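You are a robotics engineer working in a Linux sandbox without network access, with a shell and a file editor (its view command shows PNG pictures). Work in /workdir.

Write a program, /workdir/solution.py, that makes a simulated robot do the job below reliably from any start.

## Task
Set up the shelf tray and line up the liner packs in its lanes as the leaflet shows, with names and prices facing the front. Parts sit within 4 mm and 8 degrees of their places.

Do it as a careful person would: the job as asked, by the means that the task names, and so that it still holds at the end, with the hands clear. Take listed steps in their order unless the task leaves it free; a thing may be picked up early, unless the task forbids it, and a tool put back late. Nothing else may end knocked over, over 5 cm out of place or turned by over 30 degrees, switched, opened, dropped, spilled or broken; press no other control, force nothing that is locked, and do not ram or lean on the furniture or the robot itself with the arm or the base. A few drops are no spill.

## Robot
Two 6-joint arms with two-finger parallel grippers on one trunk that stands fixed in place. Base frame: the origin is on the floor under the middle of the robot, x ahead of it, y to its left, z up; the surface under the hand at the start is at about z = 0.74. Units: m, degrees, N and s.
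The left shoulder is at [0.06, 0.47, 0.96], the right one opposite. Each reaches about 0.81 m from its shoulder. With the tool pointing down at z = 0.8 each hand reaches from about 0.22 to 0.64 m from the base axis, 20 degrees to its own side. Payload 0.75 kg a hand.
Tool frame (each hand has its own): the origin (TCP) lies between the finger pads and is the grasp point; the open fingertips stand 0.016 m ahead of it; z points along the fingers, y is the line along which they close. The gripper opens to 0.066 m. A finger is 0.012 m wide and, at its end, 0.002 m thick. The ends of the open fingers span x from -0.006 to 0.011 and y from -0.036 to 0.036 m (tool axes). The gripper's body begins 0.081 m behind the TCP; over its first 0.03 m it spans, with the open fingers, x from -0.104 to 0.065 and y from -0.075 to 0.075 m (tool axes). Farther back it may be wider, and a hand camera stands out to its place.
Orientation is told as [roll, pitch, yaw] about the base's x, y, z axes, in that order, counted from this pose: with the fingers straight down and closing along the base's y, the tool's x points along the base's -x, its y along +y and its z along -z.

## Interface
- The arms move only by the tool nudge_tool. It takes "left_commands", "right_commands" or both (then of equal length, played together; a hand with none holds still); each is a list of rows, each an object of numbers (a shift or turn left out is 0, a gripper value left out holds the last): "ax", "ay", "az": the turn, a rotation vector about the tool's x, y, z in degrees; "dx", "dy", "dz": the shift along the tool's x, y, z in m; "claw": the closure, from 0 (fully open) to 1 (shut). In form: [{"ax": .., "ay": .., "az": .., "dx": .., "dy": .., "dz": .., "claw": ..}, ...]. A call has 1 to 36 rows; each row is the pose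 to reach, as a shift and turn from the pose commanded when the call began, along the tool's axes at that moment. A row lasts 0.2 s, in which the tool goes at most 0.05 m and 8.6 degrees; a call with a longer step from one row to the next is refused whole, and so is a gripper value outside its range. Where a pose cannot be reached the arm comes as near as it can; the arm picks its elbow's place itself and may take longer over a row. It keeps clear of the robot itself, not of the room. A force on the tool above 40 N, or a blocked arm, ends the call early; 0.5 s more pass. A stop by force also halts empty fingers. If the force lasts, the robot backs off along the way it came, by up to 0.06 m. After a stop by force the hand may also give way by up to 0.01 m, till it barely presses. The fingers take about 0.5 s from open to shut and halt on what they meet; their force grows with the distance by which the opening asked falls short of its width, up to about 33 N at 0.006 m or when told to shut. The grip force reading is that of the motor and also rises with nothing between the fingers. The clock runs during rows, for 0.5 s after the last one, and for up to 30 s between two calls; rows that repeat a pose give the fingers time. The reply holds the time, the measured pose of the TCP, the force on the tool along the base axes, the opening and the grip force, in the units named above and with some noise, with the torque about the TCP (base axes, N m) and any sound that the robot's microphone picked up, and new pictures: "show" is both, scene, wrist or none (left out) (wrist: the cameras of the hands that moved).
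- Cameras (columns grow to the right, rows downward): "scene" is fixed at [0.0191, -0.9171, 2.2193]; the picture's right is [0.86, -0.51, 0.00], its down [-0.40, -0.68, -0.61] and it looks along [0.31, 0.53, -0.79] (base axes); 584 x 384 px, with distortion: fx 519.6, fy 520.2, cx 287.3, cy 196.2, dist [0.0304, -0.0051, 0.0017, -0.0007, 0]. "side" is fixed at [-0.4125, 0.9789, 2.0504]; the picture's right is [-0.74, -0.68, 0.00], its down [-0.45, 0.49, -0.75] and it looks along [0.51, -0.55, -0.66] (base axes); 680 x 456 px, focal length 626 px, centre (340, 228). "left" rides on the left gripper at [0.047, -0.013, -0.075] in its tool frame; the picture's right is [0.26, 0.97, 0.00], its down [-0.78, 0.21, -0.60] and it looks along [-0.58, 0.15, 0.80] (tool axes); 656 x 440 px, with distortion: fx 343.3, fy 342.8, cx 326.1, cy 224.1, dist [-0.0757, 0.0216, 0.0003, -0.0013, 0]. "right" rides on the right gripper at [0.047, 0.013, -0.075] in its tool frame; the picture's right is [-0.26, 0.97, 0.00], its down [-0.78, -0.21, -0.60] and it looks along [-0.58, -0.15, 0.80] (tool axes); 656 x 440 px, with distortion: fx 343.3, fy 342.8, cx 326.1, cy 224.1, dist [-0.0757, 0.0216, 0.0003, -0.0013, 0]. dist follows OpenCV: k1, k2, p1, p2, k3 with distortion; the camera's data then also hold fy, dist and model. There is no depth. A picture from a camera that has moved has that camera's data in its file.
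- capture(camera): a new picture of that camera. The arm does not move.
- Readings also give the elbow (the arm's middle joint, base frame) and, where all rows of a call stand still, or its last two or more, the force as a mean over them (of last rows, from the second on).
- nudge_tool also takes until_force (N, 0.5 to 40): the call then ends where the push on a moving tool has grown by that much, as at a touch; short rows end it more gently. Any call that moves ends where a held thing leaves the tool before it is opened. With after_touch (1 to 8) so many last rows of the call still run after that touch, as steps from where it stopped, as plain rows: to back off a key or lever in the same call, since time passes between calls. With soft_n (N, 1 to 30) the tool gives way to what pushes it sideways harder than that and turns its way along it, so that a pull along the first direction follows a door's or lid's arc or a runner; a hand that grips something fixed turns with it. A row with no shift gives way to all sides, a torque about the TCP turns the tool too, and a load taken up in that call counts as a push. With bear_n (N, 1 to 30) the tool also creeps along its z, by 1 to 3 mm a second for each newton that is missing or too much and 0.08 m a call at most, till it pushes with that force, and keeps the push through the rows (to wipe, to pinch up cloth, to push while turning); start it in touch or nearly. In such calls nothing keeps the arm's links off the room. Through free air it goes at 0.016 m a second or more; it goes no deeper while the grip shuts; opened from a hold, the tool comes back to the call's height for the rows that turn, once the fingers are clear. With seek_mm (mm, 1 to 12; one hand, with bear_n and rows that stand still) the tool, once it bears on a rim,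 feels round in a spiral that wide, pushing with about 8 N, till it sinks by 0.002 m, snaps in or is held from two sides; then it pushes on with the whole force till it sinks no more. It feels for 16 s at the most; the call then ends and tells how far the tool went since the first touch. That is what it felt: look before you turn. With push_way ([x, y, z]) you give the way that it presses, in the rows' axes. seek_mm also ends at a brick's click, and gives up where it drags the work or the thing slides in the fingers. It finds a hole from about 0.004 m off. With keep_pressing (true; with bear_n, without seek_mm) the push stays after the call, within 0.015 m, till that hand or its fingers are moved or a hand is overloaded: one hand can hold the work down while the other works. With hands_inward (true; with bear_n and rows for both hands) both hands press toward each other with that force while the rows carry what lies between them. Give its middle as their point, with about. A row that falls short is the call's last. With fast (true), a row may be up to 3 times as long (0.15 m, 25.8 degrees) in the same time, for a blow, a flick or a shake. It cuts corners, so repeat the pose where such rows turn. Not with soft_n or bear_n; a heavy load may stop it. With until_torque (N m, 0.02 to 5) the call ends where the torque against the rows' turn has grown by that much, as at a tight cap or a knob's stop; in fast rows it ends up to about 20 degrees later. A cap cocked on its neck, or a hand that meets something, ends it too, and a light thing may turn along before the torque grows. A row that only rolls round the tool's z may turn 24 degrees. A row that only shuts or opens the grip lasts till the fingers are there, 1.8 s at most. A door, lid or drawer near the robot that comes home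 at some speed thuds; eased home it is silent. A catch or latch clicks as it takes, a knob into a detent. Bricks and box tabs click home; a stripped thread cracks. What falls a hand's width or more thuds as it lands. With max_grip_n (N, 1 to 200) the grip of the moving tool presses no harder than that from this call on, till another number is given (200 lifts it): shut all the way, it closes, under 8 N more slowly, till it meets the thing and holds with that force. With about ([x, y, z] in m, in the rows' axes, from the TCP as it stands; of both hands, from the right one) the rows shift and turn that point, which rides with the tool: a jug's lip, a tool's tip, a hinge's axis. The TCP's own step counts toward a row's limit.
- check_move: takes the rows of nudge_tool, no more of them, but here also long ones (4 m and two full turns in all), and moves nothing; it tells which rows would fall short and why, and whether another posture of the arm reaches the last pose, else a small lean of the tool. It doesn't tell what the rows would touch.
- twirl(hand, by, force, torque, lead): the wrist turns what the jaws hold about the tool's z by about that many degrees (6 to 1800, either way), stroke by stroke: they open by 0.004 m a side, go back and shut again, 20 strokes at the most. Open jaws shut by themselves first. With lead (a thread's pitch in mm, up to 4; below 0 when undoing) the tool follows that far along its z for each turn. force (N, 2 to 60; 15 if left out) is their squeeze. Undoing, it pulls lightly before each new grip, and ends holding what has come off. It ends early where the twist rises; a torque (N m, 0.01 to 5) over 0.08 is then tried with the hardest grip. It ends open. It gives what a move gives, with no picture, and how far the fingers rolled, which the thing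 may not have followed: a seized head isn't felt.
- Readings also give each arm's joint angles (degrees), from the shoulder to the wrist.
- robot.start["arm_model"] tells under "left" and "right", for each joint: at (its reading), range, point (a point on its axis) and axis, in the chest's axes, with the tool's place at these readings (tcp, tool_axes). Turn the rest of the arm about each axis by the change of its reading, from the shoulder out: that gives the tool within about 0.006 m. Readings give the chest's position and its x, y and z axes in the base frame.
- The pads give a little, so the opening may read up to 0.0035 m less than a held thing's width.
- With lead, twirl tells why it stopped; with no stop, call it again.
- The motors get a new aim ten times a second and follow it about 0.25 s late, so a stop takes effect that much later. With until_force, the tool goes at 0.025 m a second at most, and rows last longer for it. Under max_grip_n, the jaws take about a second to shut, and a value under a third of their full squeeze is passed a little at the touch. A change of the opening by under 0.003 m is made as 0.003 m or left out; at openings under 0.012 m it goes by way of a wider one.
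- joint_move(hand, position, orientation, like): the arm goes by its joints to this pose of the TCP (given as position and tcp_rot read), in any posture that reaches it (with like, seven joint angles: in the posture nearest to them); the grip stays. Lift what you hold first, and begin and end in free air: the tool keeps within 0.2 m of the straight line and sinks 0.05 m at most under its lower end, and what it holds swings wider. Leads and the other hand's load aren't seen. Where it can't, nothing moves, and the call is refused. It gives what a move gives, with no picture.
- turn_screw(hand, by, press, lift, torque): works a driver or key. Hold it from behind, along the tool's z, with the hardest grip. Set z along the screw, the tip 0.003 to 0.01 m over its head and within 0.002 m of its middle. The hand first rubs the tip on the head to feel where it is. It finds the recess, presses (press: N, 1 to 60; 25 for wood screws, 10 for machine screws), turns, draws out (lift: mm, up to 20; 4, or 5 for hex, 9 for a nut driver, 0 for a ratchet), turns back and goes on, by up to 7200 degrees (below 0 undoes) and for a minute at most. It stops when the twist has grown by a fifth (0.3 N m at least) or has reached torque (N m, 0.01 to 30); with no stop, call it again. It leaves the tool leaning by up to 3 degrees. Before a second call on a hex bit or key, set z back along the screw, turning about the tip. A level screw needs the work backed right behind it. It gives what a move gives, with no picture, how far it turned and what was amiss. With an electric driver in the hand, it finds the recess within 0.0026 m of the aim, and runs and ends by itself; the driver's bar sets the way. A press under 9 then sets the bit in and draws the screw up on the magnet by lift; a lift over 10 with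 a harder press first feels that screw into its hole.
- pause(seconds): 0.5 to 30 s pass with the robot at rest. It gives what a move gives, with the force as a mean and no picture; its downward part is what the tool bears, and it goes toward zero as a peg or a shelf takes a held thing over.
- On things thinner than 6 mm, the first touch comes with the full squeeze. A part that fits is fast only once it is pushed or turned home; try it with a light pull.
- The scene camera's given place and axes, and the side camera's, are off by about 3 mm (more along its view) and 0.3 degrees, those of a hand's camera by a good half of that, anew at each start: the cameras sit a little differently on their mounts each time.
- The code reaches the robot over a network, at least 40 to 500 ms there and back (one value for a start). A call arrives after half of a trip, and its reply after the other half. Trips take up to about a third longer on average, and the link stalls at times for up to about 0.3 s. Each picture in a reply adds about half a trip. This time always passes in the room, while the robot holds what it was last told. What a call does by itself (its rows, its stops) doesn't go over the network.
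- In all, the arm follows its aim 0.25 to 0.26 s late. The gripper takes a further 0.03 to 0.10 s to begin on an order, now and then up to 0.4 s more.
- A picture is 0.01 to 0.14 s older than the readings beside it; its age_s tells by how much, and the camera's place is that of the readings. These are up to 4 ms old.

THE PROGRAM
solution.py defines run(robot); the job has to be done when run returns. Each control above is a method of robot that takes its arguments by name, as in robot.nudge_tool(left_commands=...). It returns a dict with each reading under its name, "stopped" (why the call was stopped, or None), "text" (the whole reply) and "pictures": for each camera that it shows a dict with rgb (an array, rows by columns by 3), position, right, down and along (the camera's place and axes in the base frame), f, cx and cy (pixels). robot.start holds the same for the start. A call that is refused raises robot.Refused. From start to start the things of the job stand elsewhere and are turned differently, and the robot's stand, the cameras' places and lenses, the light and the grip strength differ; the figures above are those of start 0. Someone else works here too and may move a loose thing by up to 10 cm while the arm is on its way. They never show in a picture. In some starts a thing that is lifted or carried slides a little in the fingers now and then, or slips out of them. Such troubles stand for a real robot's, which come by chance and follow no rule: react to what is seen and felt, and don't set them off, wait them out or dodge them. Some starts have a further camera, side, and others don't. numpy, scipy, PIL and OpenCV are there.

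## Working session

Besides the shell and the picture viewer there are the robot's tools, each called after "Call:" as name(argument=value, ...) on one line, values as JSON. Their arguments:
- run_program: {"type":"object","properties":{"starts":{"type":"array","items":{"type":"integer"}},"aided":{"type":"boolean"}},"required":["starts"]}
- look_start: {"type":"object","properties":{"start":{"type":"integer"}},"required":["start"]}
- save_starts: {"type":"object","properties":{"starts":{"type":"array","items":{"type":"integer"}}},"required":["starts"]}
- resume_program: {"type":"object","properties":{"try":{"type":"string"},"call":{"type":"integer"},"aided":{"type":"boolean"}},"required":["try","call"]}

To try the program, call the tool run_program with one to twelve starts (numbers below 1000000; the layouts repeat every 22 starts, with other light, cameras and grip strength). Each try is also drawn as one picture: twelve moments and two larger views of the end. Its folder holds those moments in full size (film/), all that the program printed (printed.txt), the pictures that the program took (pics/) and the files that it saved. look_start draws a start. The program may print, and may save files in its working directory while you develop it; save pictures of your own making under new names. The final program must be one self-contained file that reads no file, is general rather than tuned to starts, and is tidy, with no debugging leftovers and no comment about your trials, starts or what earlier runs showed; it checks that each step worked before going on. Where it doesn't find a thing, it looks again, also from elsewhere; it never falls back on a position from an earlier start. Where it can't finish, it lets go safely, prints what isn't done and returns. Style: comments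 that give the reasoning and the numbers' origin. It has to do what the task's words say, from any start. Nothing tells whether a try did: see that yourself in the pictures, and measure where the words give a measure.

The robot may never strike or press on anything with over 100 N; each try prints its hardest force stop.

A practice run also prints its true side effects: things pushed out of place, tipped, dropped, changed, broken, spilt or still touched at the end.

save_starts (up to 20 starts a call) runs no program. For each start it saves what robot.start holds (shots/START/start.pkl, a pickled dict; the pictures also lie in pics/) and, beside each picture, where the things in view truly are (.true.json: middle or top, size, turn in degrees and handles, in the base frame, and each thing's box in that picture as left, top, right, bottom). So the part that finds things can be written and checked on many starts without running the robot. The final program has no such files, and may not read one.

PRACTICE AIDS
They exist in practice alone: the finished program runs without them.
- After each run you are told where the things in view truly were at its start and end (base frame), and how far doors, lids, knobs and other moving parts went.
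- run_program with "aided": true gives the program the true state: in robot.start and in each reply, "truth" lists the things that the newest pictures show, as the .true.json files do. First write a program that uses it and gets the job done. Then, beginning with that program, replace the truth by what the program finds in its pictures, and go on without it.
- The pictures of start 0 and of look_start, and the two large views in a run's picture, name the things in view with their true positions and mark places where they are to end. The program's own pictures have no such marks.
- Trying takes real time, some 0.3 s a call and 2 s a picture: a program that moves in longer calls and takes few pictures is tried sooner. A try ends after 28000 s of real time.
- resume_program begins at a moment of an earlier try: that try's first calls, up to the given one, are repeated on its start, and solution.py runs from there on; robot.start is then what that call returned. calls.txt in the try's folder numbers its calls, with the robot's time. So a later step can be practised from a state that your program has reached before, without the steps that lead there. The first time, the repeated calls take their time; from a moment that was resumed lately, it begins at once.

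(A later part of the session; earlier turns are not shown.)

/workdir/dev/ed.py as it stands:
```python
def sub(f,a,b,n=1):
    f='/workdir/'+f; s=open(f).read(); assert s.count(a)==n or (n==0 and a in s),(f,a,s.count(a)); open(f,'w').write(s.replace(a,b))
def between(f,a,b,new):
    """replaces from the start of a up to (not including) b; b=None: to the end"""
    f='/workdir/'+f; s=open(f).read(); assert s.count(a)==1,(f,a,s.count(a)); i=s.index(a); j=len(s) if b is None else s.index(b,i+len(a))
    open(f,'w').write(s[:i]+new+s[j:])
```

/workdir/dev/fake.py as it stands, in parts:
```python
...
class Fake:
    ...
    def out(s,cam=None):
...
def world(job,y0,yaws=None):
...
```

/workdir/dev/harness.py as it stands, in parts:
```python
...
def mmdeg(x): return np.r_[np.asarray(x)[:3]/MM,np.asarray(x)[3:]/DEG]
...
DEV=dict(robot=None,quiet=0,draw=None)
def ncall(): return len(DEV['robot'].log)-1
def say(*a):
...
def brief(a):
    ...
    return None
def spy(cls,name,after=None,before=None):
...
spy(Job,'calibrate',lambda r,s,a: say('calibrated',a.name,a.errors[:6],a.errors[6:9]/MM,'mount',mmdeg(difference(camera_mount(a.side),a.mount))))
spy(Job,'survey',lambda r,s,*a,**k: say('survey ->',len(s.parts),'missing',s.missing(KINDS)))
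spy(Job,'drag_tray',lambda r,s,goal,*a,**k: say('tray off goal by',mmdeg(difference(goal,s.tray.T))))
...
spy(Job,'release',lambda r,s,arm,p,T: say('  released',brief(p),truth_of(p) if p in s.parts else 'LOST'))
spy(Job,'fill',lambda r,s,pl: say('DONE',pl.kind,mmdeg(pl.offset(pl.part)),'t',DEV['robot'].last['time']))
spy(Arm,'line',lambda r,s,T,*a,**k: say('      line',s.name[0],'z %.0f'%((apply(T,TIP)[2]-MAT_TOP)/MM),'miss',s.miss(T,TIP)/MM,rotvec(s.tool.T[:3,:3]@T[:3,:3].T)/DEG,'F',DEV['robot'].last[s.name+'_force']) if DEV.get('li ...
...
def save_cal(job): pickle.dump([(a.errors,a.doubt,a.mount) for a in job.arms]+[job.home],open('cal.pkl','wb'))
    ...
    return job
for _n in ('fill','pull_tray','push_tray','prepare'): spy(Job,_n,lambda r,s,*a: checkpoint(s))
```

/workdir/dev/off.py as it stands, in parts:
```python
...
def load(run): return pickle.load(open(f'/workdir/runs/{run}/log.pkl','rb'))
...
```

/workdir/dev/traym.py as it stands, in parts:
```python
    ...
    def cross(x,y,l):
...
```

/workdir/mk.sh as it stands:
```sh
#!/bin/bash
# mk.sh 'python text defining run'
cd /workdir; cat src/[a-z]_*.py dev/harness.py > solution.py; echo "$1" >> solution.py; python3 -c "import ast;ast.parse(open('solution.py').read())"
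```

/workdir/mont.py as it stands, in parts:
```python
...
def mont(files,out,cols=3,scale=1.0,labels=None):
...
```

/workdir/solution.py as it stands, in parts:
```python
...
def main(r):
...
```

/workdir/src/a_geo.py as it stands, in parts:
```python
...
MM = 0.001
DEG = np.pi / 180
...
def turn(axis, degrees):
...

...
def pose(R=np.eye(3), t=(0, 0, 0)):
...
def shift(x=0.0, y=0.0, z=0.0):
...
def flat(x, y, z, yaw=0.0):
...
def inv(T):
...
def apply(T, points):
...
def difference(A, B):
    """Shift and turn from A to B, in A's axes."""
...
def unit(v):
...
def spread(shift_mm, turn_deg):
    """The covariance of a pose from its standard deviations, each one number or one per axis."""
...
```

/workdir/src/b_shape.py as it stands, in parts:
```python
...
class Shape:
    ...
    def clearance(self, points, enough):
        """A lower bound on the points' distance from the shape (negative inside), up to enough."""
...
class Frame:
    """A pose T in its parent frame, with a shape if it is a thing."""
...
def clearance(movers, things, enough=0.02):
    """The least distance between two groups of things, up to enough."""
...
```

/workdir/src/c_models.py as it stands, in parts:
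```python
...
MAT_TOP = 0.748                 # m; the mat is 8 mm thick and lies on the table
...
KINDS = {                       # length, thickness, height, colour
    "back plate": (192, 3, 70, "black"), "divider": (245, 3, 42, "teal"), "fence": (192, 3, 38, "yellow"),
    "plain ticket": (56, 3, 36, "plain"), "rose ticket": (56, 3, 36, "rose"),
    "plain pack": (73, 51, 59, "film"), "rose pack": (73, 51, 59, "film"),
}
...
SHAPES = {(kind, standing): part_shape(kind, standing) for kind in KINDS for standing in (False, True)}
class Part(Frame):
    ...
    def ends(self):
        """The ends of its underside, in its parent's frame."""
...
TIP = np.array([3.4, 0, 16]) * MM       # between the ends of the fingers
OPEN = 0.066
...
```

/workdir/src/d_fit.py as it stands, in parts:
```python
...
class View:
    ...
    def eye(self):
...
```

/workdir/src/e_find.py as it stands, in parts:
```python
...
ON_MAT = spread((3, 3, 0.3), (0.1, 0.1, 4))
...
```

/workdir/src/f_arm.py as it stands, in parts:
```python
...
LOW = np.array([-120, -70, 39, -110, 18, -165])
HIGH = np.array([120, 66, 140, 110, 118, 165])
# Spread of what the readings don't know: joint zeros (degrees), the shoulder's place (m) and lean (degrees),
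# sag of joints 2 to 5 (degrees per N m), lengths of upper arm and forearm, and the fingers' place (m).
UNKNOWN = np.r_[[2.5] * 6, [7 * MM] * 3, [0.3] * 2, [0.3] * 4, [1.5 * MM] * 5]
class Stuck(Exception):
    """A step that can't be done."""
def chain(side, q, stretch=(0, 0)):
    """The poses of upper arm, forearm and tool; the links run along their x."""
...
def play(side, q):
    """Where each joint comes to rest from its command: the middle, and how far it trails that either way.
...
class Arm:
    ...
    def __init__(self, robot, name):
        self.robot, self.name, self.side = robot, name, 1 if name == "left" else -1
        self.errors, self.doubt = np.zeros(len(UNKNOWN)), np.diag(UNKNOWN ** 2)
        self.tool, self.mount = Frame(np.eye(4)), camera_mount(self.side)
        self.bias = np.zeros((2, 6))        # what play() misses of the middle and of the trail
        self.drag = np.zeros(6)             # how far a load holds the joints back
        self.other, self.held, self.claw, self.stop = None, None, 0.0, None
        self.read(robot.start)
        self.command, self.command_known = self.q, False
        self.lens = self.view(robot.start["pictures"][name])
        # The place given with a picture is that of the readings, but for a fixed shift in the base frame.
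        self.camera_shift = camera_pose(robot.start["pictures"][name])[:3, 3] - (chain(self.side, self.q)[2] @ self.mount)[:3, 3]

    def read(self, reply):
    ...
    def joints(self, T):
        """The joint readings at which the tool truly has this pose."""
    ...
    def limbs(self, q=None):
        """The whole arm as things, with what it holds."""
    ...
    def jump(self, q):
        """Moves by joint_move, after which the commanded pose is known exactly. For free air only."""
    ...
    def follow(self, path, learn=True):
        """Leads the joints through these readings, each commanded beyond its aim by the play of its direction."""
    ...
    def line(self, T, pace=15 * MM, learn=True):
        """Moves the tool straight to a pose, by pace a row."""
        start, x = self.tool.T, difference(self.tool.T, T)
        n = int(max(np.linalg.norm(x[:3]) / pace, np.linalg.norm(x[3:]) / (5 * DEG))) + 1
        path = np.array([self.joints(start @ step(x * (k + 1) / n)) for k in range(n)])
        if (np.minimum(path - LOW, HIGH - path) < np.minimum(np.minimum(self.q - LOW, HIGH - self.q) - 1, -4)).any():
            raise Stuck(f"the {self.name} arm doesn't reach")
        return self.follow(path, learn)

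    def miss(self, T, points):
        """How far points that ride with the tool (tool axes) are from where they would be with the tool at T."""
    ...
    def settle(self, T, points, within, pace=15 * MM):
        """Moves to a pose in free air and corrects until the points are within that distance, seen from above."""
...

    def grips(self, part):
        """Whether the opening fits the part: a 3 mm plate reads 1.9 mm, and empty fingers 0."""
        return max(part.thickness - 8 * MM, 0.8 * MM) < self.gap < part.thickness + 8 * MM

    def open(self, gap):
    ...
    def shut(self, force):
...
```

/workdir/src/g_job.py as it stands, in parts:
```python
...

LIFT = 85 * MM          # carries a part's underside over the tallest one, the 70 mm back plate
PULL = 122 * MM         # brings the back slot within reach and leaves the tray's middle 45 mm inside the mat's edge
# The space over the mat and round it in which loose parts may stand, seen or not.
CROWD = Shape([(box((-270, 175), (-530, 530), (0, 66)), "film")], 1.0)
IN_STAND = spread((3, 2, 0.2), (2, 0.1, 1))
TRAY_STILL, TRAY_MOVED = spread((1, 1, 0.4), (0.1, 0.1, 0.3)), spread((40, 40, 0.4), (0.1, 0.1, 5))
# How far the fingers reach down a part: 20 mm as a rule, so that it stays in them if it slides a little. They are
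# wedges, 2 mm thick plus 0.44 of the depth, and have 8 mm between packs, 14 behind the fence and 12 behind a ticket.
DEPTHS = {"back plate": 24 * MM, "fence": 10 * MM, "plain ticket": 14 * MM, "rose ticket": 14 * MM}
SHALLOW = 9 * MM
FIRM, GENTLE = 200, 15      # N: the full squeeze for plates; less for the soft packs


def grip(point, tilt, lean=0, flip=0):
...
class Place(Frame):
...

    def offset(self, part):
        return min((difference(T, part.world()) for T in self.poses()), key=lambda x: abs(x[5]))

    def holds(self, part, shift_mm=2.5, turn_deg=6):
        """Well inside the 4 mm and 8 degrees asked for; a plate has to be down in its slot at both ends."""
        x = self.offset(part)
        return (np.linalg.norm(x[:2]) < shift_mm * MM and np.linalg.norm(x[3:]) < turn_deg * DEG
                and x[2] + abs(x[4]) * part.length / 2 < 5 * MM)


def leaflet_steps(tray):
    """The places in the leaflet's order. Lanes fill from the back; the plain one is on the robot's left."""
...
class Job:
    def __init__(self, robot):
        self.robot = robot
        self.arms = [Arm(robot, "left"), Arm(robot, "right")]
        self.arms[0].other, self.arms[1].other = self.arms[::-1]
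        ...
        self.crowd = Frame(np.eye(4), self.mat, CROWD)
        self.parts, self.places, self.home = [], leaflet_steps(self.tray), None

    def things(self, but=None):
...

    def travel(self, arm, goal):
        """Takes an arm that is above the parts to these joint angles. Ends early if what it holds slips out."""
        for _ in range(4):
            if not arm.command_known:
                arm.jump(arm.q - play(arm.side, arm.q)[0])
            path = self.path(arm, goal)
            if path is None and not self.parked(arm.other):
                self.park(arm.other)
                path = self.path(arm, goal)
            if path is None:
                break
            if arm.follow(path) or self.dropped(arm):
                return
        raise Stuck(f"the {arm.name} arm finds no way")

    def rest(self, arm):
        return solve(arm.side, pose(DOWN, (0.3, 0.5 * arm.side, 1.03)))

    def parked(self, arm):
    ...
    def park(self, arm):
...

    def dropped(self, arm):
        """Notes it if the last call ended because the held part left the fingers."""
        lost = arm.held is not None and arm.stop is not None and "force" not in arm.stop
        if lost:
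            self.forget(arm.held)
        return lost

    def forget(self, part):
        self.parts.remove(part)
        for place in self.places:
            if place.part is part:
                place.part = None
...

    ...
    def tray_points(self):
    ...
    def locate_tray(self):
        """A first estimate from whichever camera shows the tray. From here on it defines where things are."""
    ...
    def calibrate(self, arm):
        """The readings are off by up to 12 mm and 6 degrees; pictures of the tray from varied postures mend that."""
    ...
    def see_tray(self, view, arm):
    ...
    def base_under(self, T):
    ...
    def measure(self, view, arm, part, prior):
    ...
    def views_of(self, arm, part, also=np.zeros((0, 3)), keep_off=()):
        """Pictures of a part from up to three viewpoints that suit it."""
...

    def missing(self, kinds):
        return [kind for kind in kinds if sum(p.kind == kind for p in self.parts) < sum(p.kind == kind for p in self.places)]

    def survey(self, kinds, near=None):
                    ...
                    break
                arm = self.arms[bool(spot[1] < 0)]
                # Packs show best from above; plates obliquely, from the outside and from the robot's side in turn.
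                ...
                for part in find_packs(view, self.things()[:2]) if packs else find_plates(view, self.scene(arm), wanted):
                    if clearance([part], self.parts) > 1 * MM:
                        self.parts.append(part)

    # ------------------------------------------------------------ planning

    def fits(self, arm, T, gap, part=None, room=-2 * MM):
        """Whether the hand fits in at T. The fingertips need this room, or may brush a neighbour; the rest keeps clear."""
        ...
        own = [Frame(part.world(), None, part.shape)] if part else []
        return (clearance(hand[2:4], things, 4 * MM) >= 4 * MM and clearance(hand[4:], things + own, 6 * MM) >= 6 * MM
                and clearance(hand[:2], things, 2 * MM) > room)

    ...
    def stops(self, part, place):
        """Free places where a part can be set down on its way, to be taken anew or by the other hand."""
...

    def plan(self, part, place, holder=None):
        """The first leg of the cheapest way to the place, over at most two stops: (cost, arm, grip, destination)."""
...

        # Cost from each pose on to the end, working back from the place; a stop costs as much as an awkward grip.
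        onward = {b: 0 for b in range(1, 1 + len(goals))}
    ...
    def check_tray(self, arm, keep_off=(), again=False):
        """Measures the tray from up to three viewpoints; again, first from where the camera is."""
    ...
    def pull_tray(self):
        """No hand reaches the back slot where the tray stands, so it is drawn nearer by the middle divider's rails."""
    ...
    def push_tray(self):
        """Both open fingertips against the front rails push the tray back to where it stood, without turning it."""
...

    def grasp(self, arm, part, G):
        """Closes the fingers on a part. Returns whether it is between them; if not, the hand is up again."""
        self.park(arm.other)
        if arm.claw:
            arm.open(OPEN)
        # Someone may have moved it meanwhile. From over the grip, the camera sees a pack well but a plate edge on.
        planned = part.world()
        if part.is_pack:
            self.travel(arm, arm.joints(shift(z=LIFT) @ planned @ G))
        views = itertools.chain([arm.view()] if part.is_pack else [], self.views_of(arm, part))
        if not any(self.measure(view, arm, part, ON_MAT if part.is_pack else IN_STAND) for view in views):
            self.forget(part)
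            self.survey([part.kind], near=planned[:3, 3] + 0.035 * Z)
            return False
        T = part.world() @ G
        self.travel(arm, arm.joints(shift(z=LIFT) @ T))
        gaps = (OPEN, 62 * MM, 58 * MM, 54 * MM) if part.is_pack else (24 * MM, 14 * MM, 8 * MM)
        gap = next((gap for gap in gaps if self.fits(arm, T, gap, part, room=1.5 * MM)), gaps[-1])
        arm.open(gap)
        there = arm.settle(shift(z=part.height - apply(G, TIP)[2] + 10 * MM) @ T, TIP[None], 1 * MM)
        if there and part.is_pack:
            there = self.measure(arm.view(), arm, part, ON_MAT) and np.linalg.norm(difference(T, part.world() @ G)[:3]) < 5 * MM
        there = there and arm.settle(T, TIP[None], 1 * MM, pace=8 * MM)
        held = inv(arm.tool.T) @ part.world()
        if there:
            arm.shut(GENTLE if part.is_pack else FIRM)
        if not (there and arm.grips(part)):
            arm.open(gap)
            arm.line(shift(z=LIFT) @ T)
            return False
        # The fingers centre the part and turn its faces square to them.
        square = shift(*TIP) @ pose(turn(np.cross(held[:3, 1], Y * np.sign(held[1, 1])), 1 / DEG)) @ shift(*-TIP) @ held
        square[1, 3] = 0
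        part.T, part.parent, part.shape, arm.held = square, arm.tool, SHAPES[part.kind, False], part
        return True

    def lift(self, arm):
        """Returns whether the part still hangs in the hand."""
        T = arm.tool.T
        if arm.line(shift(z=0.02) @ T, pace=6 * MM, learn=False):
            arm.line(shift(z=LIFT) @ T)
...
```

```bash
cd /workdir && cat mont.py && python3 - <<'E'
import cv2,glob
from mont import mont
fs=['0783_135_tray','0787_138_tray','0827_149_tray','0853_153_tray','0927_168_tray','0404_100_tray']
mont([cv2.imread(f'runs/019_start0/fits/{f}.jpg')[...,::-1] for f in fs],'v/a.png',2,1.0,fs)
E
```

```text
import sys,cv2,numpy as np
def mont(files,out,cols=3,scale=1.0,labels=None):
    ims=[cv2.imread(f) if isinstance(f,str) else f for f in files]
    ims=[cv2.resize(i,None,fx=scale,fy=scale,interpolation=cv2.INTER_CUBIC if scale>1 else cv2.INTER_AREA) for i in ims]
    H=max(i.shape[0] for i in ims);W=max(i.shape[1] for i in ims)
    rows=(len(ims)+cols-1)//cols
    o=np.zeros((rows*H,cols*W,3),np.uint8)
    for k,i in enumerate(ims):
        r,c=divmod(k,cols);o[r*H:r*H+i.shape[0],c*W:c*W+i.shape[1]]=i
        l=labels[k] if labels else (files[k][-28:] if isinstance(files[k],str) else str(k))
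        cv2.putText(o,str(l),(c*W+3,r*H+14),0,0.45,(0,255,255),1)
    cv2.imwrite(out,o)
if __name__=='__main__':
    mont(sys.argv[4:],sys.argv[1],int(sys.argv[2]),float(sys.argv[3]))
```

View /workdir/v/a.png

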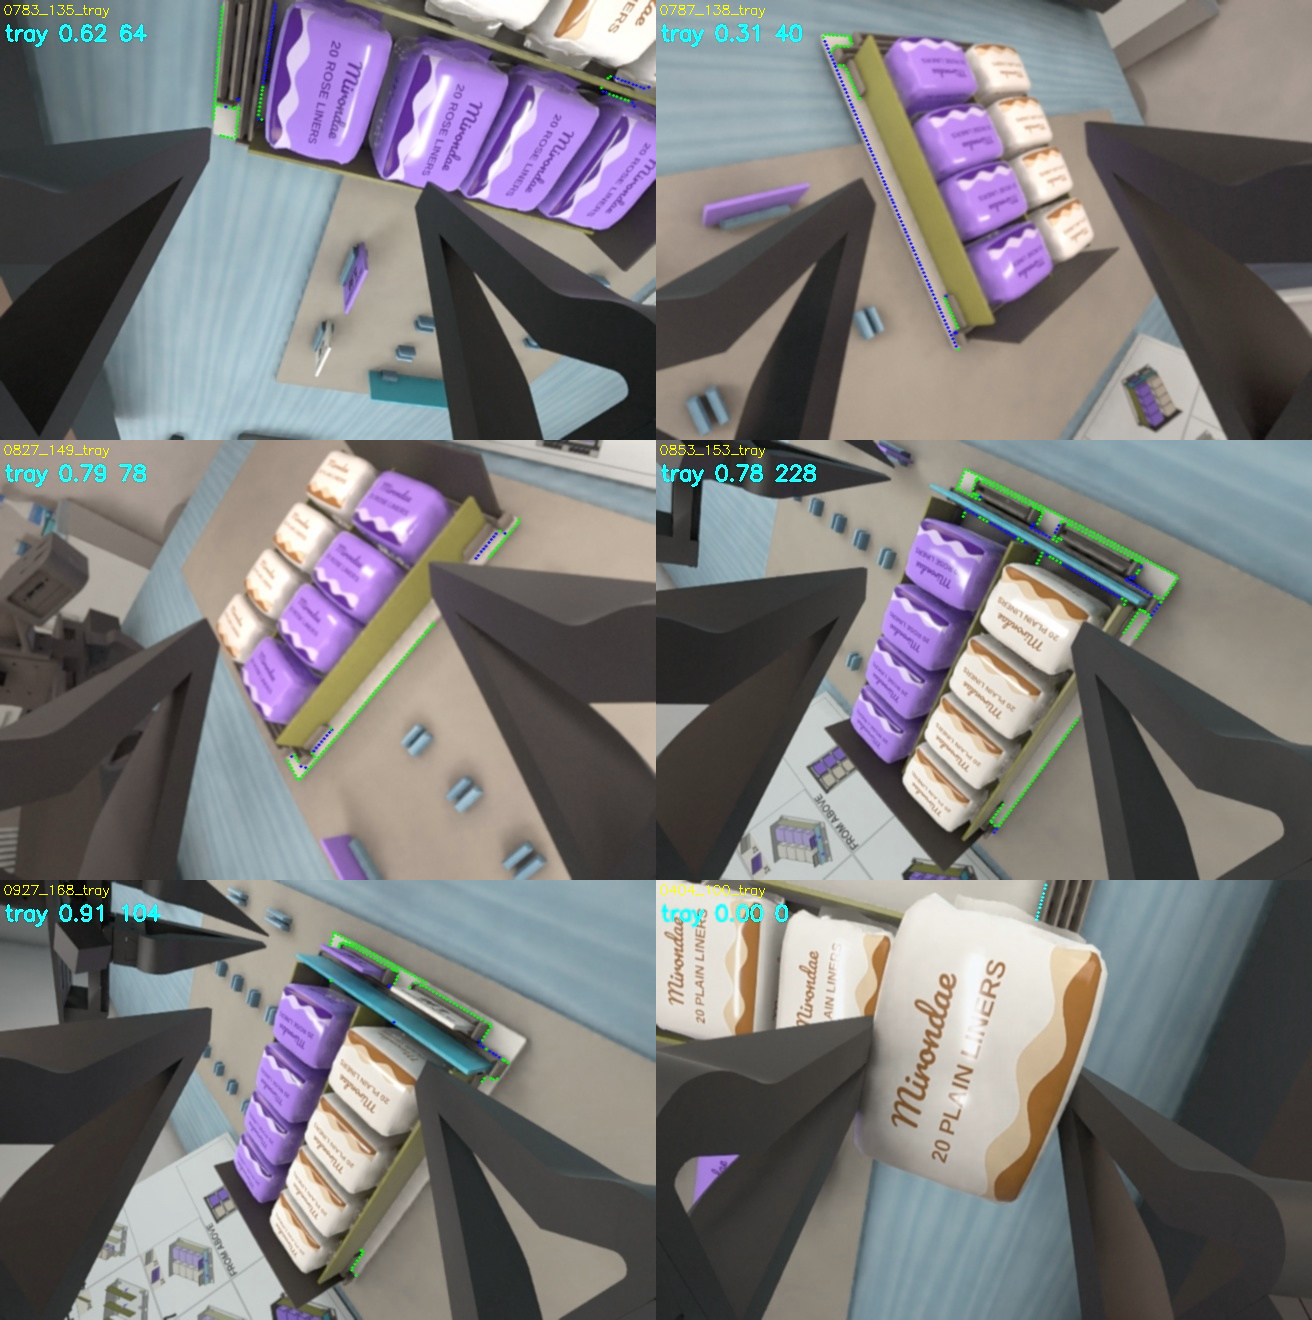

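```bash
cd /workdir && cp -r src old/src_019 && python3 - <<'E'
import pickle,numpy as np
s=pickle.load(open('shots/0/start.pkl','rb'))
print([j['range'] for j in s['arm_model']['left']['joints']] if 'joints' in s['arm_model']['left'] else s['arm_model']['left'])
E
cat dev/plan1.py; ls shots
```

```text
{'at': [51.56, 15.05, 0.0, 73.35, 0.01, 92.39, 51.48], 'range': [[-175.0, 175.0], [-104.0, 70.0], [0.0, 0.0], [2.0, 178.0], [-175.0, 175.0], [-105.0, 126.0], [-175.0, 175.0]], 'point': [[0.06, 0.47, -0.048], [0.06, 0.47, 0.0], [0.06, 0.47, 0.0], [0.1442, 0.364, 0.2743], [0.2684, 0.2074, 0.2798], [0.3306, 0.1291, 0.2826], [0.3297, 0.1302, 0.1779]], 'axis': [[0.0, 0.0, -1.0], [0.7833, 0.6216, 0.0], [0.0, 0.0, 0.0], [0.7833, 0.6216, 0.0], [-0.6214, 0.783, -0.0279], [0.7833, 0.6216, -0.0002], [0.0086, -0.0106, 0.9999]], 'slides': [False, False, False, False, False, False, False], 'tcp': [0.3289, 0.1312, 0.0829], 'tool_axes': [[-1.0, 0.0006, 0.0079], [0.0007, 0.9999, 0.0106], [-0.0079, 0.0106, -0.9999]]}
exec(open('/workdir/dev/fake.py').read().split("if __name__")[0])
r=DEV['robot']=Logged(Fake());job=Job(r)
for a in job.arms: a.jump(job.rest(a))
for y0 in(.05,0,-.05):
    world(job,y0,np.random.default_rng(1).uniform(-180,180,8) if y0==0 else None);job.tray.T=job.home@shift(-PULL);print('y0',y0)
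    for pl in job.places: pl.part=None
    for pl in job.places:
        if pl.kind=='fence': job.tray.T=job.home
        t0=time.time();out=[]
        for hop in range(4):
            taken=[p.part for p in job.places]
            ch=[pl.part] if pl.part else [p for p in job.parts if p.kind==pl.kind and p not in taken]
            (c,arm,G,dest),p=min(((job.plan(p,pl),p) for p in ch),key=lambda o:o[0][0])
            if c==np.inf: out.append('NONE '+brief(p));break
            q3=min(arm.joints(shift(z=z)@T@G)[2] for T in(p.world(),dest) for z in(0,LIFT))
            out.append(f'{brief(p) if not hop else ""} {c:.1f} {brief(arm)} {grip_text(G)[:-8]} q3 {q3:.0f} |');pl.part=p;p.put(dest,job.tray)
            if pl.holds(p,25):
                p.put(min(pl.poses(),key=lambda T:abs(difference(T,p.world())[5])),job.tray);break
        print(round(time.time()-t0,1),*out)
0
1
10
11
12
13
14
15
16
17
18
19
2
3
4
5
6
7
8
9
```

```bash
cd /workdir && cat > dev/e1.py <<'E'
exec(open('/workdir/dev/ed.py').read())
f='src/f_arm.py'
sub(f,'''HIGH = np.array([120, 66, 140, 110, 118, 165])
''','''HIGH = np.array([120, 66, 140, 110, 118, 165])
SLACK = np.array([8, 4, 8, 8, 7, 8])    # how far a move that was planned inside these limits may still pass them
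''')
sub(f,'''np.minimum(np.minimum(self.q - LOW, HIGH - self.q) - 1, -4)).any():''','''np.minimum(np.minimum(self.q - LOW, HIGH - self.q) - 1, -SLACK)).any():''')
sub(f,'''    def grips(self, part):
''','''    def rise(self):
        """Lifts the fingertips, and what they hold, straight up until they are over all parts."""
        for _ in range(4):      # friction in the joints can stop a move
            lowest = min(apply(thing.world(), thing.shape.corners)[:, 2].min()
                         for thing in filter(None, self.hand()[:2] + [self.held]))
            if lowest > MAT_TOP + LIFT - 10 * MM:
                return
            self.line(shift(z=MAT_TOP + LIFT - lowest) @ self.tool.T)
        raise Stuck(f"the {self.name} hand doesn't come up")

    def grips(self, part):
''')
sub(f,'''# Spread of what the readings''','''LIFT = 85 * MM          # carries a part's underside over the tallest one, the 70 mm back plate
# Spread of what the readings''')
f='src/g_job.py'
sub(f,'''LIFT = 85 * MM          # carries a part's underside over the tallest one, the 70 mm back plate
''','')
sub(f,'''"fence": 10 * MM,''','''"fence": 14 * MM,''')
sub(f,'''    def holds(self, part, shift_mm=2.5, turn_deg=6):
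        """Well inside the 4 mm and 8 degrees asked for; a plate has to be down in its slot at both ends."""
        x = self.offset(part)
        return (np.linalg.norm(x[:2]) < shift_mm * MM and np.linalg.norm(x[3:]) < turn_deg * DEG
                and x[2] + abs(x[4]) * part.length / 2 < 5 * MM)
''','''    def filled(self, shift_mm=2.8, turn_deg=7):
        """Inside the 4 mm and 8 degrees asked for by what a picture may err; a plate has to be down at both ends."""
        if self.part is None:
            return False
        x = self.offset(self.part)
        return (np.linalg.norm(x[:2]) < shift_mm * MM and np.linalg.norm(x[3:]) < turn_deg * DEG
                and x[2] + abs(x[4]) * self.part.length / 2 < 5 * MM)
''')
sub(f,'''    def offset(self, part):
''','''    def offset(self, part):
        """Shift and turn from the place to a part."""
''')
sub(f,'''        self.parts, self.places, self.home = [], leaflet_steps(self.tray), None
''','''        self.parts, self.places = [], leaflet_steps(self.tray)
        self.home = None            # where the tray stood
        self.lost_at = None         # where a part was last known before it went missing
''')
between(f,'''    def travel(self, arm, goal):''','''    def rest(self, arm):''','''    def travel(self, arm, goal):
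        """Takes an arm over the parts to these joint angles. Ends early if what it holds slips out."""
        arm.rise()
        for _ in range(4):
            if not arm.command_known:
                arm.jump(arm.q - play(arm.side, arm.q)[0])
            path = self.path(arm, goal)
            if path is None and not self.parked(arm.other):
                self.park(arm.other)
                path = self.path(arm, goal)
            if path is None:
                break
            if arm.follow(path) or self.dropped(arm):
                return
        raise Stuck(f"the {arm.name} arm finds no way")

''')
between(f,'''    def dropped(self, arm):''','''        for place in self.places:
            if place.part is part:''','''    def dropped(self, arm):
        """Notes it if the held part has left the fingers."""
        lost = arm.held is not None and (not arm.grips(arm.held) or "left the tool" in (arm.stop or ""))
        if lost:
            self.forget(arm.held)
        return lost

    def forget(self, part):
        self.lost_at = np.r_[part.world()[:2, 3], MAT_TOP + 35 * MM]
        self.parts.remove(part)
''')
between(f,'''    def missing(self, kinds):''','''                arm = self.arms[bool(spot[1] < 0)]''','''    def check(self, arm, part, prior, views=()):
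        """Measures a part and the tray in these views or in new ones. A part that is in none of them is forgotten."""
        for view in itertools.chain(views, self.views_of(arm, part)):
            if part.parent is self.tray:
                self.see_tray(view, arm)
            if self.measure(view, arm, part, prior):
                return True
        self.forget(part)
        return False

    def missing(self):
        return [kind for kind in KINDS if sum(p.kind == kind for p in self.parts) < sum(p.kind == kind for p in self.places)]

    def survey(self):
        """Looks over the mat and the table round it until all parts are known; first where one went missing."""
        beside = [(x, y * side) for x, y in ((10, 250), (60, 320), (-70, 300), (60, 200)) for side in (1, -1)]
        around = [(x, y) for x in (-200, -50, 100) for y in (-440, -300, -150, 0, 150, 300, 440)]
        spots = [apply(self.mat.world(), np.array([x, y, 35]) * MM) for x, y in beside + around]
        if self.lost_at is not None:
            spots = [self.lost_at] * 2 + sorted(spots, key=lambda s: np.linalg.norm(s - self.lost_at))[:14]
        for packs in (True, False):
            for k, spot in enumerate(spots):
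                wanted = [kind for kind in self.missing() if kind.endswith("pack") == packs]
                if not wanted:
                    break
''')
sub(f,'''                    if clearance([part], self.parts) > 1 * MM:
                        self.parts.append(part)
''','''                    if clearance([part], self.parts) > -2 * MM * packs:
                        part.put(part.T, self.tray if self.base_under(part.T) is self.tray else None)
                        self.parts.append(part)
''')
between(f,'''    def plan(self, part, place, holder=None):''','''        # Cost from each pose on to the end''','''    def plan(self, part, place):
        """The first leg of the cheapest way to the place, over at most two stops: (cost, arm, grip, destination)."""
        G, cost = grips(part)
        goals = place.poses(place.ahead)
        poses = [part.world()] + goals + self.stops(part, place)
        effort = np.array([[self.effort(arm, T @ G) for arm in self.arms] for T in poses])
        checked = set()

        def leg(a, b):
            """The cheapest arm and grip from one pose to another. Room for the hand is only checked for the best."""
            while True:
                total = effort[a] + effort[b] + cost
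                i, k = np.unravel_index(total.argmin(), total.shape)
                new = [p for p in (b, a) if (p, k) not in checked]
                if not new or total[i, k] == np.inf:
                    return total[i, k], self.arms[i], G[k], poses[b]
                checked.add((new[0], k))
                gap = OPEN if abs(G[k][2, 1]) > 0.2 else part.thickness + 3 * MM       # a leaning hand opens wide
                if not self.fits(self.arms[i], part, poses[new[0]], G[k], gap):
                    effort[new[0], :, k] = np.inf

''')
between(f,'''    def fits(self, arm, T, gap''','''        return (clearance(hand[2:4]''','''    def fits(self, arm, part, T, G, gap, room=-2 * MM):
        """Whether the hand fits round a part at T. The fingertips need this room, or may brush a neighbour."""
        hand, things, own = arm.hand(T @ G, gap), self.things(but=part), [Frame(T, None, part.shape)]
''')
between(f,'''    def grasp(self, arm, part, G):''',None,'''    def grasp(self, arm, part, G):
        """Closes the fingers on a part. Returns whether it is between them; if not, the hand is up again."""
        self.park(arm.other)
        if arm.claw:
            arm.open(OPEN)
        # Someone may have moved it meanwhile. From over the grip, the camera sees a pack well but a plate edge on.
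        if part.is_pack:
            self.travel(arm, arm.joints(shift(z=LIFT) @ part.world() @ G))
        if not self.check(arm, part, *((ON_MAT, [arm.view()]) if part.is_pack else (IN_STAND,))):
            return False
        T = part.world() @ G
        self.travel(arm, arm.joints(shift(z=LIFT) @ T))
        gaps = (OPEN, 62 * MM, 58 * MM, 54 * MM) if part.is_pack else (24 * MM, 14 * MM, 8 * MM)
        gap = next((gap for gap in gaps if self.fits(arm, part, part.world(), G, gap, room=1.5 * MM)), gaps[-1])
        arm.open(gap)
        play_left = min(max((gap - part.thickness) / 4, 1 * MM), 2 * MM)
        there = arm.settle(shift(z=part.height - apply(G, TIP)[2] + 10 * MM) @ T, TIP[None], play_left)
        if there and part.is_pack:
            there = self.measure(arm.view(), arm, part, ON_MAT) and np.linalg.norm(difference(T, part.world() @ G)[:3]) < 5 * MM
        there = there and arm.settle(T, TIP[None], 1.5 * MM, pace=8 * MM)
        held = inv(arm.tool.T) @ part.world()
        if there:
            arm.shut(GENTLE if part.is_pack else FIRM)
        if not (there and arm.grips(part)):
            arm.open(gap)
            arm.rise()
            return False
        # The fingers turn the part's faces square to them and centre it, but tip a pack by only a fifth of their lean.
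        normal = unit(G[1, :3] * (0.8, 1, 0.8))
        held = shift(*TIP) @ pose(turn(np.cross(held[:3, 1], normal), 1 / DEG)) @ shift(*-TIP) @ held
        held[1, 3] += (TIP - held[:3, 3]) @ normal / normal[1]
        arm.origin = part.world()
        part.T, part.parent, part.shape, arm.held = held, arm.tool, SHAPES[part.kind, False], part
        return True

    def watch(self, arm, part, goal):
        """The other hand's camera measures the tray, and a held plate against it. Returns whether it did."""
        watcher, low = arm.other, arm.limbs(arm.joints(goal @ inv(part.T)))[:7]
        if part.is_pack:
            return self.check_tray(watcher, low)
        return any(self.see_tray(view, watcher) and self.measure_held(view, watcher, part)
                   for view in self.views_of(watcher, part, self.tray_points()[::2], low))

    def measure_held(self, view, arm, part):
        """A held part can slide along the fingers and swing about the line between them, but little else."""
        if part.is_pack:        # its print tells where its top is, but hardly how it is tilted
            return self.measure(view, arm, part, spread((2, 0.05, 2), 0.02))
        pivot = Frame(pose(part.T[:3, :3], TIP - 4 * MM * Z), part.parent)
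        x, y, z = apply(inv(pivot.T), part.T[:3, 3])
        lever = np.eye(6)
        lever[:3, 3:] = [[0, z, -y], [-z, 0, x], [y, -x, 0]]
        priors = [spread((slide, 0.9, slide), (1.2, swing, 0.5)) for slide, swing in ((2, 2), (6, 10))]
        return any(self.measure(view, arm, part, lever @ prior @ lever.T) for prior in priors)

    def put(self, arm, part, goal):
        """Sets the held part down at a pose in the tray or on the mat, and lets go."""
        base = self.base_under(goal)
        goal = Frame(inv(base.world()) @ goal, base)
        # The fence goes in leaning forward, as its slot allows, which keeps the rear finger off the packs. It drops
        # the last 2 mm. Other parts are pressed down lightly.
        lean, end = (-6, 2 * MM) if part.kind == "fence" and base is self.tray else (0, -1.5 * MM)

        def tool(height):
            T = goal.world()
            return pose(turn(base.world()[:3, 1], lean) @ T[:3, :3], T[:3, 3] + height * Z) @ inv(part.T)

        self.travel(arm, arm.joints(tool(LIFT)))
        for attempt in range(4):
            if arm.held is None or self.dropped(arm):
                return
            if part.is_pack:
                view = arm.view()
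                if base is self.tray and not self.see_tray(view, arm):
                    self.watch(arm, part, goal.world())
                self.measure_held(view, arm, part)
                arm.settle(tool(0.07), part.ends(), 1.5 * MM)
            else:
                arm.line(tool(0.035))
                if not self.watch(arm, part, goal.world()) and not attempt:
                    continue
            arm.settle(tool(0.017), part.ends(), 0.7 * MM, pace=8 * MM)
            if self.dropped(arm):
                return
            arm.line(tool(end), pace=4 * MM, learn=False)
            if self.dropped(arm):
                return
            if arm.miss(tool(0), part.ends())[:, 2].max() < 7 * MM:     # on a rail it would stand 12 mm high
                return self.release(arm, part, goal.world())
            arm.line(tool(LIFT if part.is_pack else 0.02))
        raise Stuck(f"the {part.kind} doesn't go down")

    def release(self, arm, part, T):
        """Lets go of a part that should now stand at T, and looks where it does."""
        arm.open(arm.gap + RELEASE.get(part.kind, 4 * MM))
        arm.held = None
        part.put(T, self.tray if self.base_under(T) is self.tray else None)
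        arm.line(shift(z=0.024) @ arm.tool.T, pace=5 * MM, learn=False)
        arm.line(shift(z=LIFT - 0.024) @ arm.tool.T)
        arm.rise()
        if part.is_pack:
            arm.open(OPEN)
            self.check(arm, part, ON_MAT, [arm.view()])
        else:
            self.check(arm.other, part, IN_SLOT, [arm.other.view()])

    def slide(self, place):
        """Shifts a pack the last millimetres, held by its top only: a deeper finger has no room behind it."""
        part = place.part
        G, cost = grips(part, shallow=True)
        cost = np.array([cost + self.effort(arm, part.world() @ G) + self.effort(arm, place.world() @ G) for arm in self.arms])
        i, k = np.unravel_index(cost.argmin(), cost.shape)
        if cost[i, k] == np.inf:
            raise Stuck(f"the {part.kind} is out of reach")
        if self.grasp(self.arms[i], part, G[k]):
            self.arms[i].settle(shift(z=1 * MM) @ place.world() @ inv(part.T), part.ends(), 0.7 * MM, pace=4 * MM)
            self.release(self.arms[i], part, part.world())

    def carry(self, place):
        """Takes the part that is meant for a place, or else the handiest one, a leg of its way there."""
        taken = [p.part for p in self.places]
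        choice = [place.part] if place.part else [p for p in self.parts if p.kind == place.kind and p not in taken]
        if not choice:
            raise Stuck(f"no {place.kind} is to be seen")
        (cost, arm, G, goal), part = min(((self.plan(p, place), p) for p in choice), key=lambda option: option[0][0])
        if cost == np.inf:
            raise Stuck(f"the {place.kind} is out of reach")
        place.part, goal = part, inv(self.tray.T) @ goal
        if self.grasp(arm, part, G):
            arm.line(shift(z=0.02) @ arm.tool.T, pace=6 * MM, learn=False)      # slowly out of the stand
            if not self.dropped(arm):
                arm.line(shift(z=LIFT - 0.02) @ arm.tool.T)
            if not self.dropped(arm):
                self.put(arm, part, self.tray.T @ goal)

    def free_hands(self):
        """After a step that failed: sets down what is held, if need be right below, and lifts the hands."""
        for arm in self.arms:
            if arm.held and not self.dropped(arm):
                try:
                    self.put(arm, arm.held, arm.origin)
                except (Stuck, self.robot.Refused):
                    if arm.held:
                        arm.line(shift(z=MAT_TOP - arm.held.world()[2, 3]) @ arm.tool.T, pace=5 * MM, learn=False)
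                        arm.open(min(arm.gap + 10 * MM, OPEN))
                        self.forget(arm.held)
            arm.rise()

    def fill(self, place):
        """Brings a part to its place and sees that it sits there."""
        failures, slides = 0, 0
        for _ in range(12):
            # A pack that has been slid gets one more go if it is over 1.8 mm off, while there is room to work.
            if place.filled(1.8 if slides == 1 else 2.8):
                return
            try:
                if self.missing() and self.lost_at is not None:
                    self.survey()
                if place.kind.endswith("pack") and place.filled(25, 15):
                    slides += 1
                    self.slide(place)
                else:
                    self.carry(place)
            except (Stuck, self.robot.Refused):
                self.free_hands()
                failures += 1
                if failures == 3:
                    raise
        if not place.filled():
            raise Stuck(f"the {place.kind} doesn't come to sit in its place")

    def complete(self, places):
        """Fills places in their order, then looks them over, since a hand may have brushed what was in before."""
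        for _ in range(3):
            for place in places:
                self.fill(place)
            self.inspect(places)
            if all(place.filled() for place in places):
                return
        raise Stuck("some parts don't stay in their places")

    def inspect(self, places):
        """Measures the parts anew, but for the dividers, which the packs hide and hem in."""
        arm = self.arms[bool(self.tray.T[1, 3] < 0)]
        self.park(arm.other)
        self.check_tray(arm)
        for place in places:
            if place.part and place.kind != "divider":
                self.check(arm, place.part, ON_MAT if place.part.is_pack else IN_SLOT)

    def prepare(self):
        self.locate_tray()
        self.home = self.tray.T
        self.mat.put(self.tray.T @ shift(2 * MM))
        for arm in self.arms:
            self.calibrate(arm)
        self.survey()
        self.lost_at = None

    def assemble(self):
        self.prepare()
        self.pull_tray()
        self.complete(self.places[:-3])
        self.push_tray()            # by its front rails, while these are still empty
        self.complete(self.places)


def run(robot):
    job = Job(robot)
    try:
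        job.assemble()
    except (Stuck, robot.Refused) as trouble:
        print(f"Not finished: {trouble}.")
    try:
        job.free_hands()
        for arm in job.arms:
            job.park(arm)
    except (Stuck, robot.Refused) as trouble:
        print(f"The hands aren't back at rest: {trouble}.")
    open_places = [place.kind for place in job.places if not place.filled()]
    print(f"Not in place: {', '.join(open_places)}." if open_places else "All parts are in their places.")
''')
sub(f,'''IN_STAND = spread((3, 2, 0.2), (2, 0.1, 1))
''','''IN_STAND, IN_SLOT = spread((3, 2, 0.2), (2, 0.1, 1)), spread((2, 1, 3), (3, 2, 0.5))
''')
sub(f,'''SHALLOW = 9 * MM
''','''SHALLOW = 9 * MM
# How far the fingers open to let go: 4 mm at the crowded front, and 3 more for a pack, which springs back by that.
RELEASE = {"back plate": 11 * MM, "divider": 11 * MM, "plain pack": 6 * MM, "rose pack": 6 * MM}
''')
sub('src/f_arm.py','''        self.other, self.held, self.claw, self.stop = None, None, 0.0, None
''','''        self.other, self.claw, self.stop = None, 0.0, None
        self.held, self.origin = None, None     # the part in the fingers, and where it stood
''')
h='dev/harness.py'
sub(h,"s.missing(KINDS)","s.missing()")
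sub(h,"def ncall()","""def main(r): real_run(r)
real_run=globals().get('run')
def ncall()""")
sub(h,"for _n in ('fill','pull_tray','push_tray','prepare'):","""spy(Job,'prepare',lambda r,s: save_cal(s))
def inspected(r,s,places):
    for pl in places:
        if pl.part: say('INSPECT',pl.kind,pl.filled(),mmdeg(pl.offset(pl.part)),truth_rel(pl))
spy(Job,'inspect',inspected)
spy(Job,'free_hands',before=lambda s: say('FREE HANDS after',repr(__import__('sys').exc_info()[1])))
spy(Job,'forget',before=lambda s,p: say('FORGET',brief(p),'held' if p in[a.held for a in s.arms] else ''))
def truth_rel(pl):
    # the true offset of the nearest thing of that kind from the place, in the tray's frame, from the newest pictures
    seen={};tray=None
    for n,kw,r in DEV['robot'].log[::-1]:
        if not r.get('pictures') or not r.get('truth'): continue
        tray=tray or next((t for t in r['truth'] if 'tray' in t['name']),None)
        if not tray: continue
        T=flat(*tray['centre'][:2],MAT_TOP,tray['yaw']+90)@pl.T; c=apply(T,KINDS[pl.kind][2]*MM/2*Z)
        for t in r['truth']:
            if pl.kind.split()[-1] in t['name'] and np.linalg.norm(t['centre']-c)<.02: return f"TRUE {(T[:3,:3].T@(t['centre']-c))/MM} yaw {t['yaw']} tilt {t['tilt']}"
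    return ''
for _n in ('fill','pull_tray','push_tray','prepare','inspect'):""")
sub(h,"spy(Job,'fill',lambda r,s,pl: say('DONE',pl.kind,mmdeg(pl.offset(pl.part)),'t',DEV['robot'].last['time']))",
"""def fill_done(r,s,pl):
    if ncall()>DEV.get('fill0',0): say('DONE',pl.kind,mmdeg(pl.offset(pl.part)),truth_rel(pl),'t',DEV['robot'].last['time'])
spy(Job,'fill',fill_done,lambda s,pl: DEV.update(fill0=ncall()))""")
sub('dev/plan1.py','pl.holds(p,25)','pl.filled(25)')
E
python3 dev/e1.py && ./mk.sh '' && cat dev/fake.py | head -80; python3 dev/plan1.py
```

```text
"""A kinematic stand-in for smoke tests: no pictures worth anything."""
import pickle,sys,time
exec(open('/workdir/solution.py').read())
class Fake:
    Refused=type('Refused',(Exception,),{})
    def __init__(s):
        s.start=pickle.load(open('/workdir/shots/0/start.pkl','rb'));s.r=dict(s.start)
        s.T={h:pose(Rotation.from_euler('xyz',s.r[h+'_tcp_rot'],degrees=True).as_matrix()@DOWN,s.r[h+'_position']) for h in('left','right')}
    def out(s,cam=None):
        for h,T in s.T.items(): s.r[h+'_position']=T[:3,3].tolist();s.r[h+'_tcp_rot']=Rotation.from_matrix(T[:3,:3]@DOWN).as_euler('xyz',degrees=True).tolist()
        return dict(s.r,stopped=None,text='',pictures={cam:s.start['pictures'][cam]} if cam else {})
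    def joint_move(s,hand,position,orientation,like): s.T[hand]=pose(Rotation.from_euler('xyz',orientation,degrees=True).as_matrix()@DOWN,position);return s.out()
    def capture(s,camera): return s.out(camera)
    def nudge_tool(s,**k):
        for h in s.T:
            if h+'_commands' in k:
                r=k[h+'_commands'][-1];s.T[h]=s.T[h]@step(np.array([r[a] for a in('dx','dy','dz','ax','ay','az')])*(1,1,1,DEG,DEG,DEG));s.r[h+'_finger_gap']=.066*(1-r['claw'])
        return s.out()
def world(job,y0,yaws=None):
    job.tray.T=job.home=shift(.55,y0,MAT_TOP);job.mat.put(shift(.552,y0,MAT_TOP))
    job.parts=[Part(k,flat(.588,y0-y,MAT_TOP)) for k,y in(('divider',.16),('divider',.21),('divider',.26),('back plate',.3135),('fence',.37))]
    job.parts+=[Part(k+' ticket',flat(.418,y0-y,MAT_TOP,-90)) for k,y in(('rose',.2),('plain',.31))]
    pos=[(x,y) for x in(.448,.553,.658) for y in(.165,.27,.375)][:8]
    job.parts+=[Part(('rose','plain')[i%2]+' pack',flat(x,y0+y,MAT_TOP,-90 if yaws is None else yaws[i])) for i,(x,y) in enumerate(pos)]
if __name__=='__main__':
    r=DEV['robot']=Logged(Fake());job=Job(r)
    for a in job.arms: a.jump(job.rest(a))
    import kin
    q=np.array([20,30,70,25,50,-40.]);print(chain(-1,q)[2][:3,3]/MM,kin.fk('right',q)[0]/MM,solve(-1,chain(-1,q)[2]))
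    exec(open('/workdir/dev/arm0.py').read().split('class Arm')[0].replace('def play','def kin_play'),kin.__dict__);print(np.array(play(-1,q))*10,np.array(kin.kin_play('right',q))*10)
    print((SIGHTS@AIM)[[0,1,12,60]]*10)
    for y0 in(.05,0,-.05):
        world(job,y0,np.random.default_rng(1).uniform(-180,180,8) if y0==0 else None);job.tray.T=job.home@shift(-PULL);print('y0',y0)
        for pl in job.places: pl.part=None
        for pl in job.places:
            if pl.kind=='fence': job.tray.T=job.home
            t0=time.time();out=[]
            for hop in range(4):
                taken=[p.part for p in job.places]
                ch=[pl.part] if pl.part else [p for p in job.parts if p.kind==pl.kind and p not in taken]
                (c,arm,G,dest),p=min(((job.plan(p,pl),p) for p in ch),key=lambda o:o[0][0])
                if c==np.inf: out.append('NONE '+brief(p));break
                out.append(f'{brief(p) if not hop else ""} {c:.1f} {brief(arm)} {grip_text(G)[:-8]}');pl.part=p;p.put(dest,job.tray)
                if pl.holds(p):break
            print(round(time.time()-t0,1),*out)
y0 0.05
0.0 back plate[588,-264,748,0] 8.2 R tip [-76.8   0.   46. ] tilt 48 lean 0  q3 41 |
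0.2 divider[588,-210,748,0] 7.9 R tip [-36.8   0.   22. ] tilt 0 lean 0 q3 51 |  0.7 L tip [-36.8   0.   22. ] tilt 24 lean -0 q3 49 |
0.0 divider[588,-110,748,0] 1.0 R tip [-36.8   0.   22. ] tilt 30 lean -0 q3 48 |
0.0 divider[588,-160,748,0] 0.3 R tip [ 0.  0. 22.] tilt 18 lean -0 q3 55 |
0.1 plain pack[448,320,748,-90] 0.2 L tip [ 0.  0. 39.] tilt 12 lean -0 q3 49 |
0.1 plain pack[553,425,748,-90] 0.0 L tip [ 0.  0. 39.] tilt 0 lean 0 q3 55 |
0.1 plain pack[553,215,748,-90] 0.0 L tip [ 0.  0. 39.] tilt 0 lean 0 q3 52 |
0.0 plain pack[658,320,748,-90] 5.1 L tip [ 0.   0.  32.4] tilt 0 lean 15 q3 48 |
0.1 rose pack[448,215,748,-90] 3.4 L tip [ 0.  0. 39.] tilt 30 lean 0  q3 39 |
0.1 rose pack[448,425,748,-90] 0.3 L tip [ 0.  0. 39.] tilt 18 lean -0 q3 51 |
0.1 rose pack[553,320,748,-90] 0.0 L tip [ 0.  0. 39.] tilt 6 lean -0 q3 53 |
0.1 rose pack[658,215,748,-90] 7.0 L tip [ 0.   0.  32.4] tilt 18 lean -14 q3 43 |
0.1 NONE fence[588,-320,748,0]
0.0 plain ticket[418,-260,748,-90] 7.2 R tip [ 0.  0. 22.] tilt -12 lean 0 q3 53 |  0.1 L tip [ 0.  0. 22.] tilt 12 lean -0 q3 58 |
0.0 rose ticket[418,-150,748,-90] 0.1 R tip [ 0.  0. 22.] tilt -12 lean 0 q3 53 |
y0 0
0.0 back plate[588,-314,748,0] 5.3 R tip [-76.8   0.   46. ] tilt 42 lean -0 q3 52 |
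0.1 divider[588,-160,748,0] 3.3 R tip [-98.   0.  22.] tilt 36 lean -0 q3 43 |
0.0 divider[588,-210,748,0] 0.4 R tip [ 0.  0. 22.] tilt 18 lean -0 q3 51 |
0.0 divider[588,-260,748,0] 0.2 R tip [-36.8   0.   22. ] tilt 0 lean 0 q3 62 |
0.1 plain pack[448,270,748,162] 0.6 L tip [ 0.  0. 39.] tilt 24 lean -0 q3 48 |
0.1 plain pack[553,375,748,-28] 0.7 L tip [ 0.  0. 39.] tilt 12 lean 0  q3 54 |
0.1 plain pack[553,165,748,162] 0.6 L tip [ 0.  0. 39.] tilt -6 lean 0  q3 48 |
0.0 plain pack[658,270,748,-33] 1.4 L tip [ 0.  0. 39.] tilt 30 lean -0 q3 68 |
0.4 rose pack[448,165,748,4] 7.8 L tip [ 0.  0. 39.] tilt 12 lean -0 q3 52 |  0.6 R tip [ 0.  0. 39.] tilt -24 lean 0 q3 48 |
0.1 rose pack[448,375,748,-128] 0.8 L tip [ 0.  0. 39.] tilt 30 lean -0 q3 49 |
0.2 rose pack[553,270,748,-68] 0.3 L tip [ 0.  0. 39.] tilt 18 lean -0 q3 51 |
0.2 rose pack[658,165,748,118] 8.5 L tip [ 0.  0. 39.] tilt -36 lean 0 q3 47 |  0.3 L tip [ 0.  0. 39.] tilt 12 lean -0 q3 57 |
0.1 NONE fence[588,-370,748,0]
0.0 plain ticket[418,-310,748,-90] 0.5 R tip [ 0.  0. 22.] tilt -18 lean 0 q3 47 |
0.0 rose ticket[418,-200,748,-90] 0.0 R tip [ 0.  0. 22.] tilt 0 lean 0 q3 55 |
y0 -0.05
0.0 back plate[588,-364,748,0] 3.1 R tip [-76.8   0.   46. ] tilt 24 lean -0 q3 46 |
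0.1 divider[588,-210,748,0] 0.7 R tip [-36.8   0.   22. ] tilt 24 lean -0 q3 49 |
0.0 divider[588,-310,748,0] 0.1 R tip [ 0.  0. 22.] tilt 0 lean 0 q3 49 |
0.0 divider[588,-260,748,0] 0.2 R tip [-36.8   0.   22. ] tilt 0 lean 0 q3 62 |
0.1 plain pack[553,115,748,-90] 5.6 L tip [ 0.   0.  32.4] tilt 18 lean -14 q3 45 |
0.1 plain pack[448,220,748,-90] 0.5 L tip [ 0.  0. 39.] tilt 24 lean -0 q3 55 |
0.1 plain pack[553,325,748,-90] 0.1 L tip [ 0.  0. 39.] tilt 12 lean -0 q3 57 |
0.0 plain pack[658,220,748,-90] 6.9 L tip [ 0.   0.  32.4] tilt 18 lean 14  q3 43 |
0.3 rose pack[448,115,748,-90] 7.7 L tip [ 0.  0. 39.] tilt 24 lean -0 q3 51 |  0.2 R tip [ 0.  0. 39.] tilt -12 lean 0 q3 49 |
0.4 rose pack[448,325,748,-90] 7.5 L tip [ 0.  0. 39.] tilt 24 lean -0 q3 51 |  0.0 R tip [ 0.  0. 39.] tilt 0 lean 0 q3 55 |
0.2 rose pack[553,220,748,-90] 0.8 L tip [ 0.  0. 39.] tilt 30 lean -0 q3 49 |
0.1 rose pack[658,115,748,-90] 11.0 L tip [ 0.   0.  28.2] tilt 24 lean 23  q3 42 |
0.1 NONE fence[588,-420,748,0]
0.0 plain ticket[418,-360,748,-90] 0.1 R tip [ 0.  0. 22.] tilt -12 lean 0 q3 58 |
0.0 rose ticket[418,-250,748,-90] 0.0 R tip [ 0.  0. 22.] tilt 0 lean 0 q3 71 |
```

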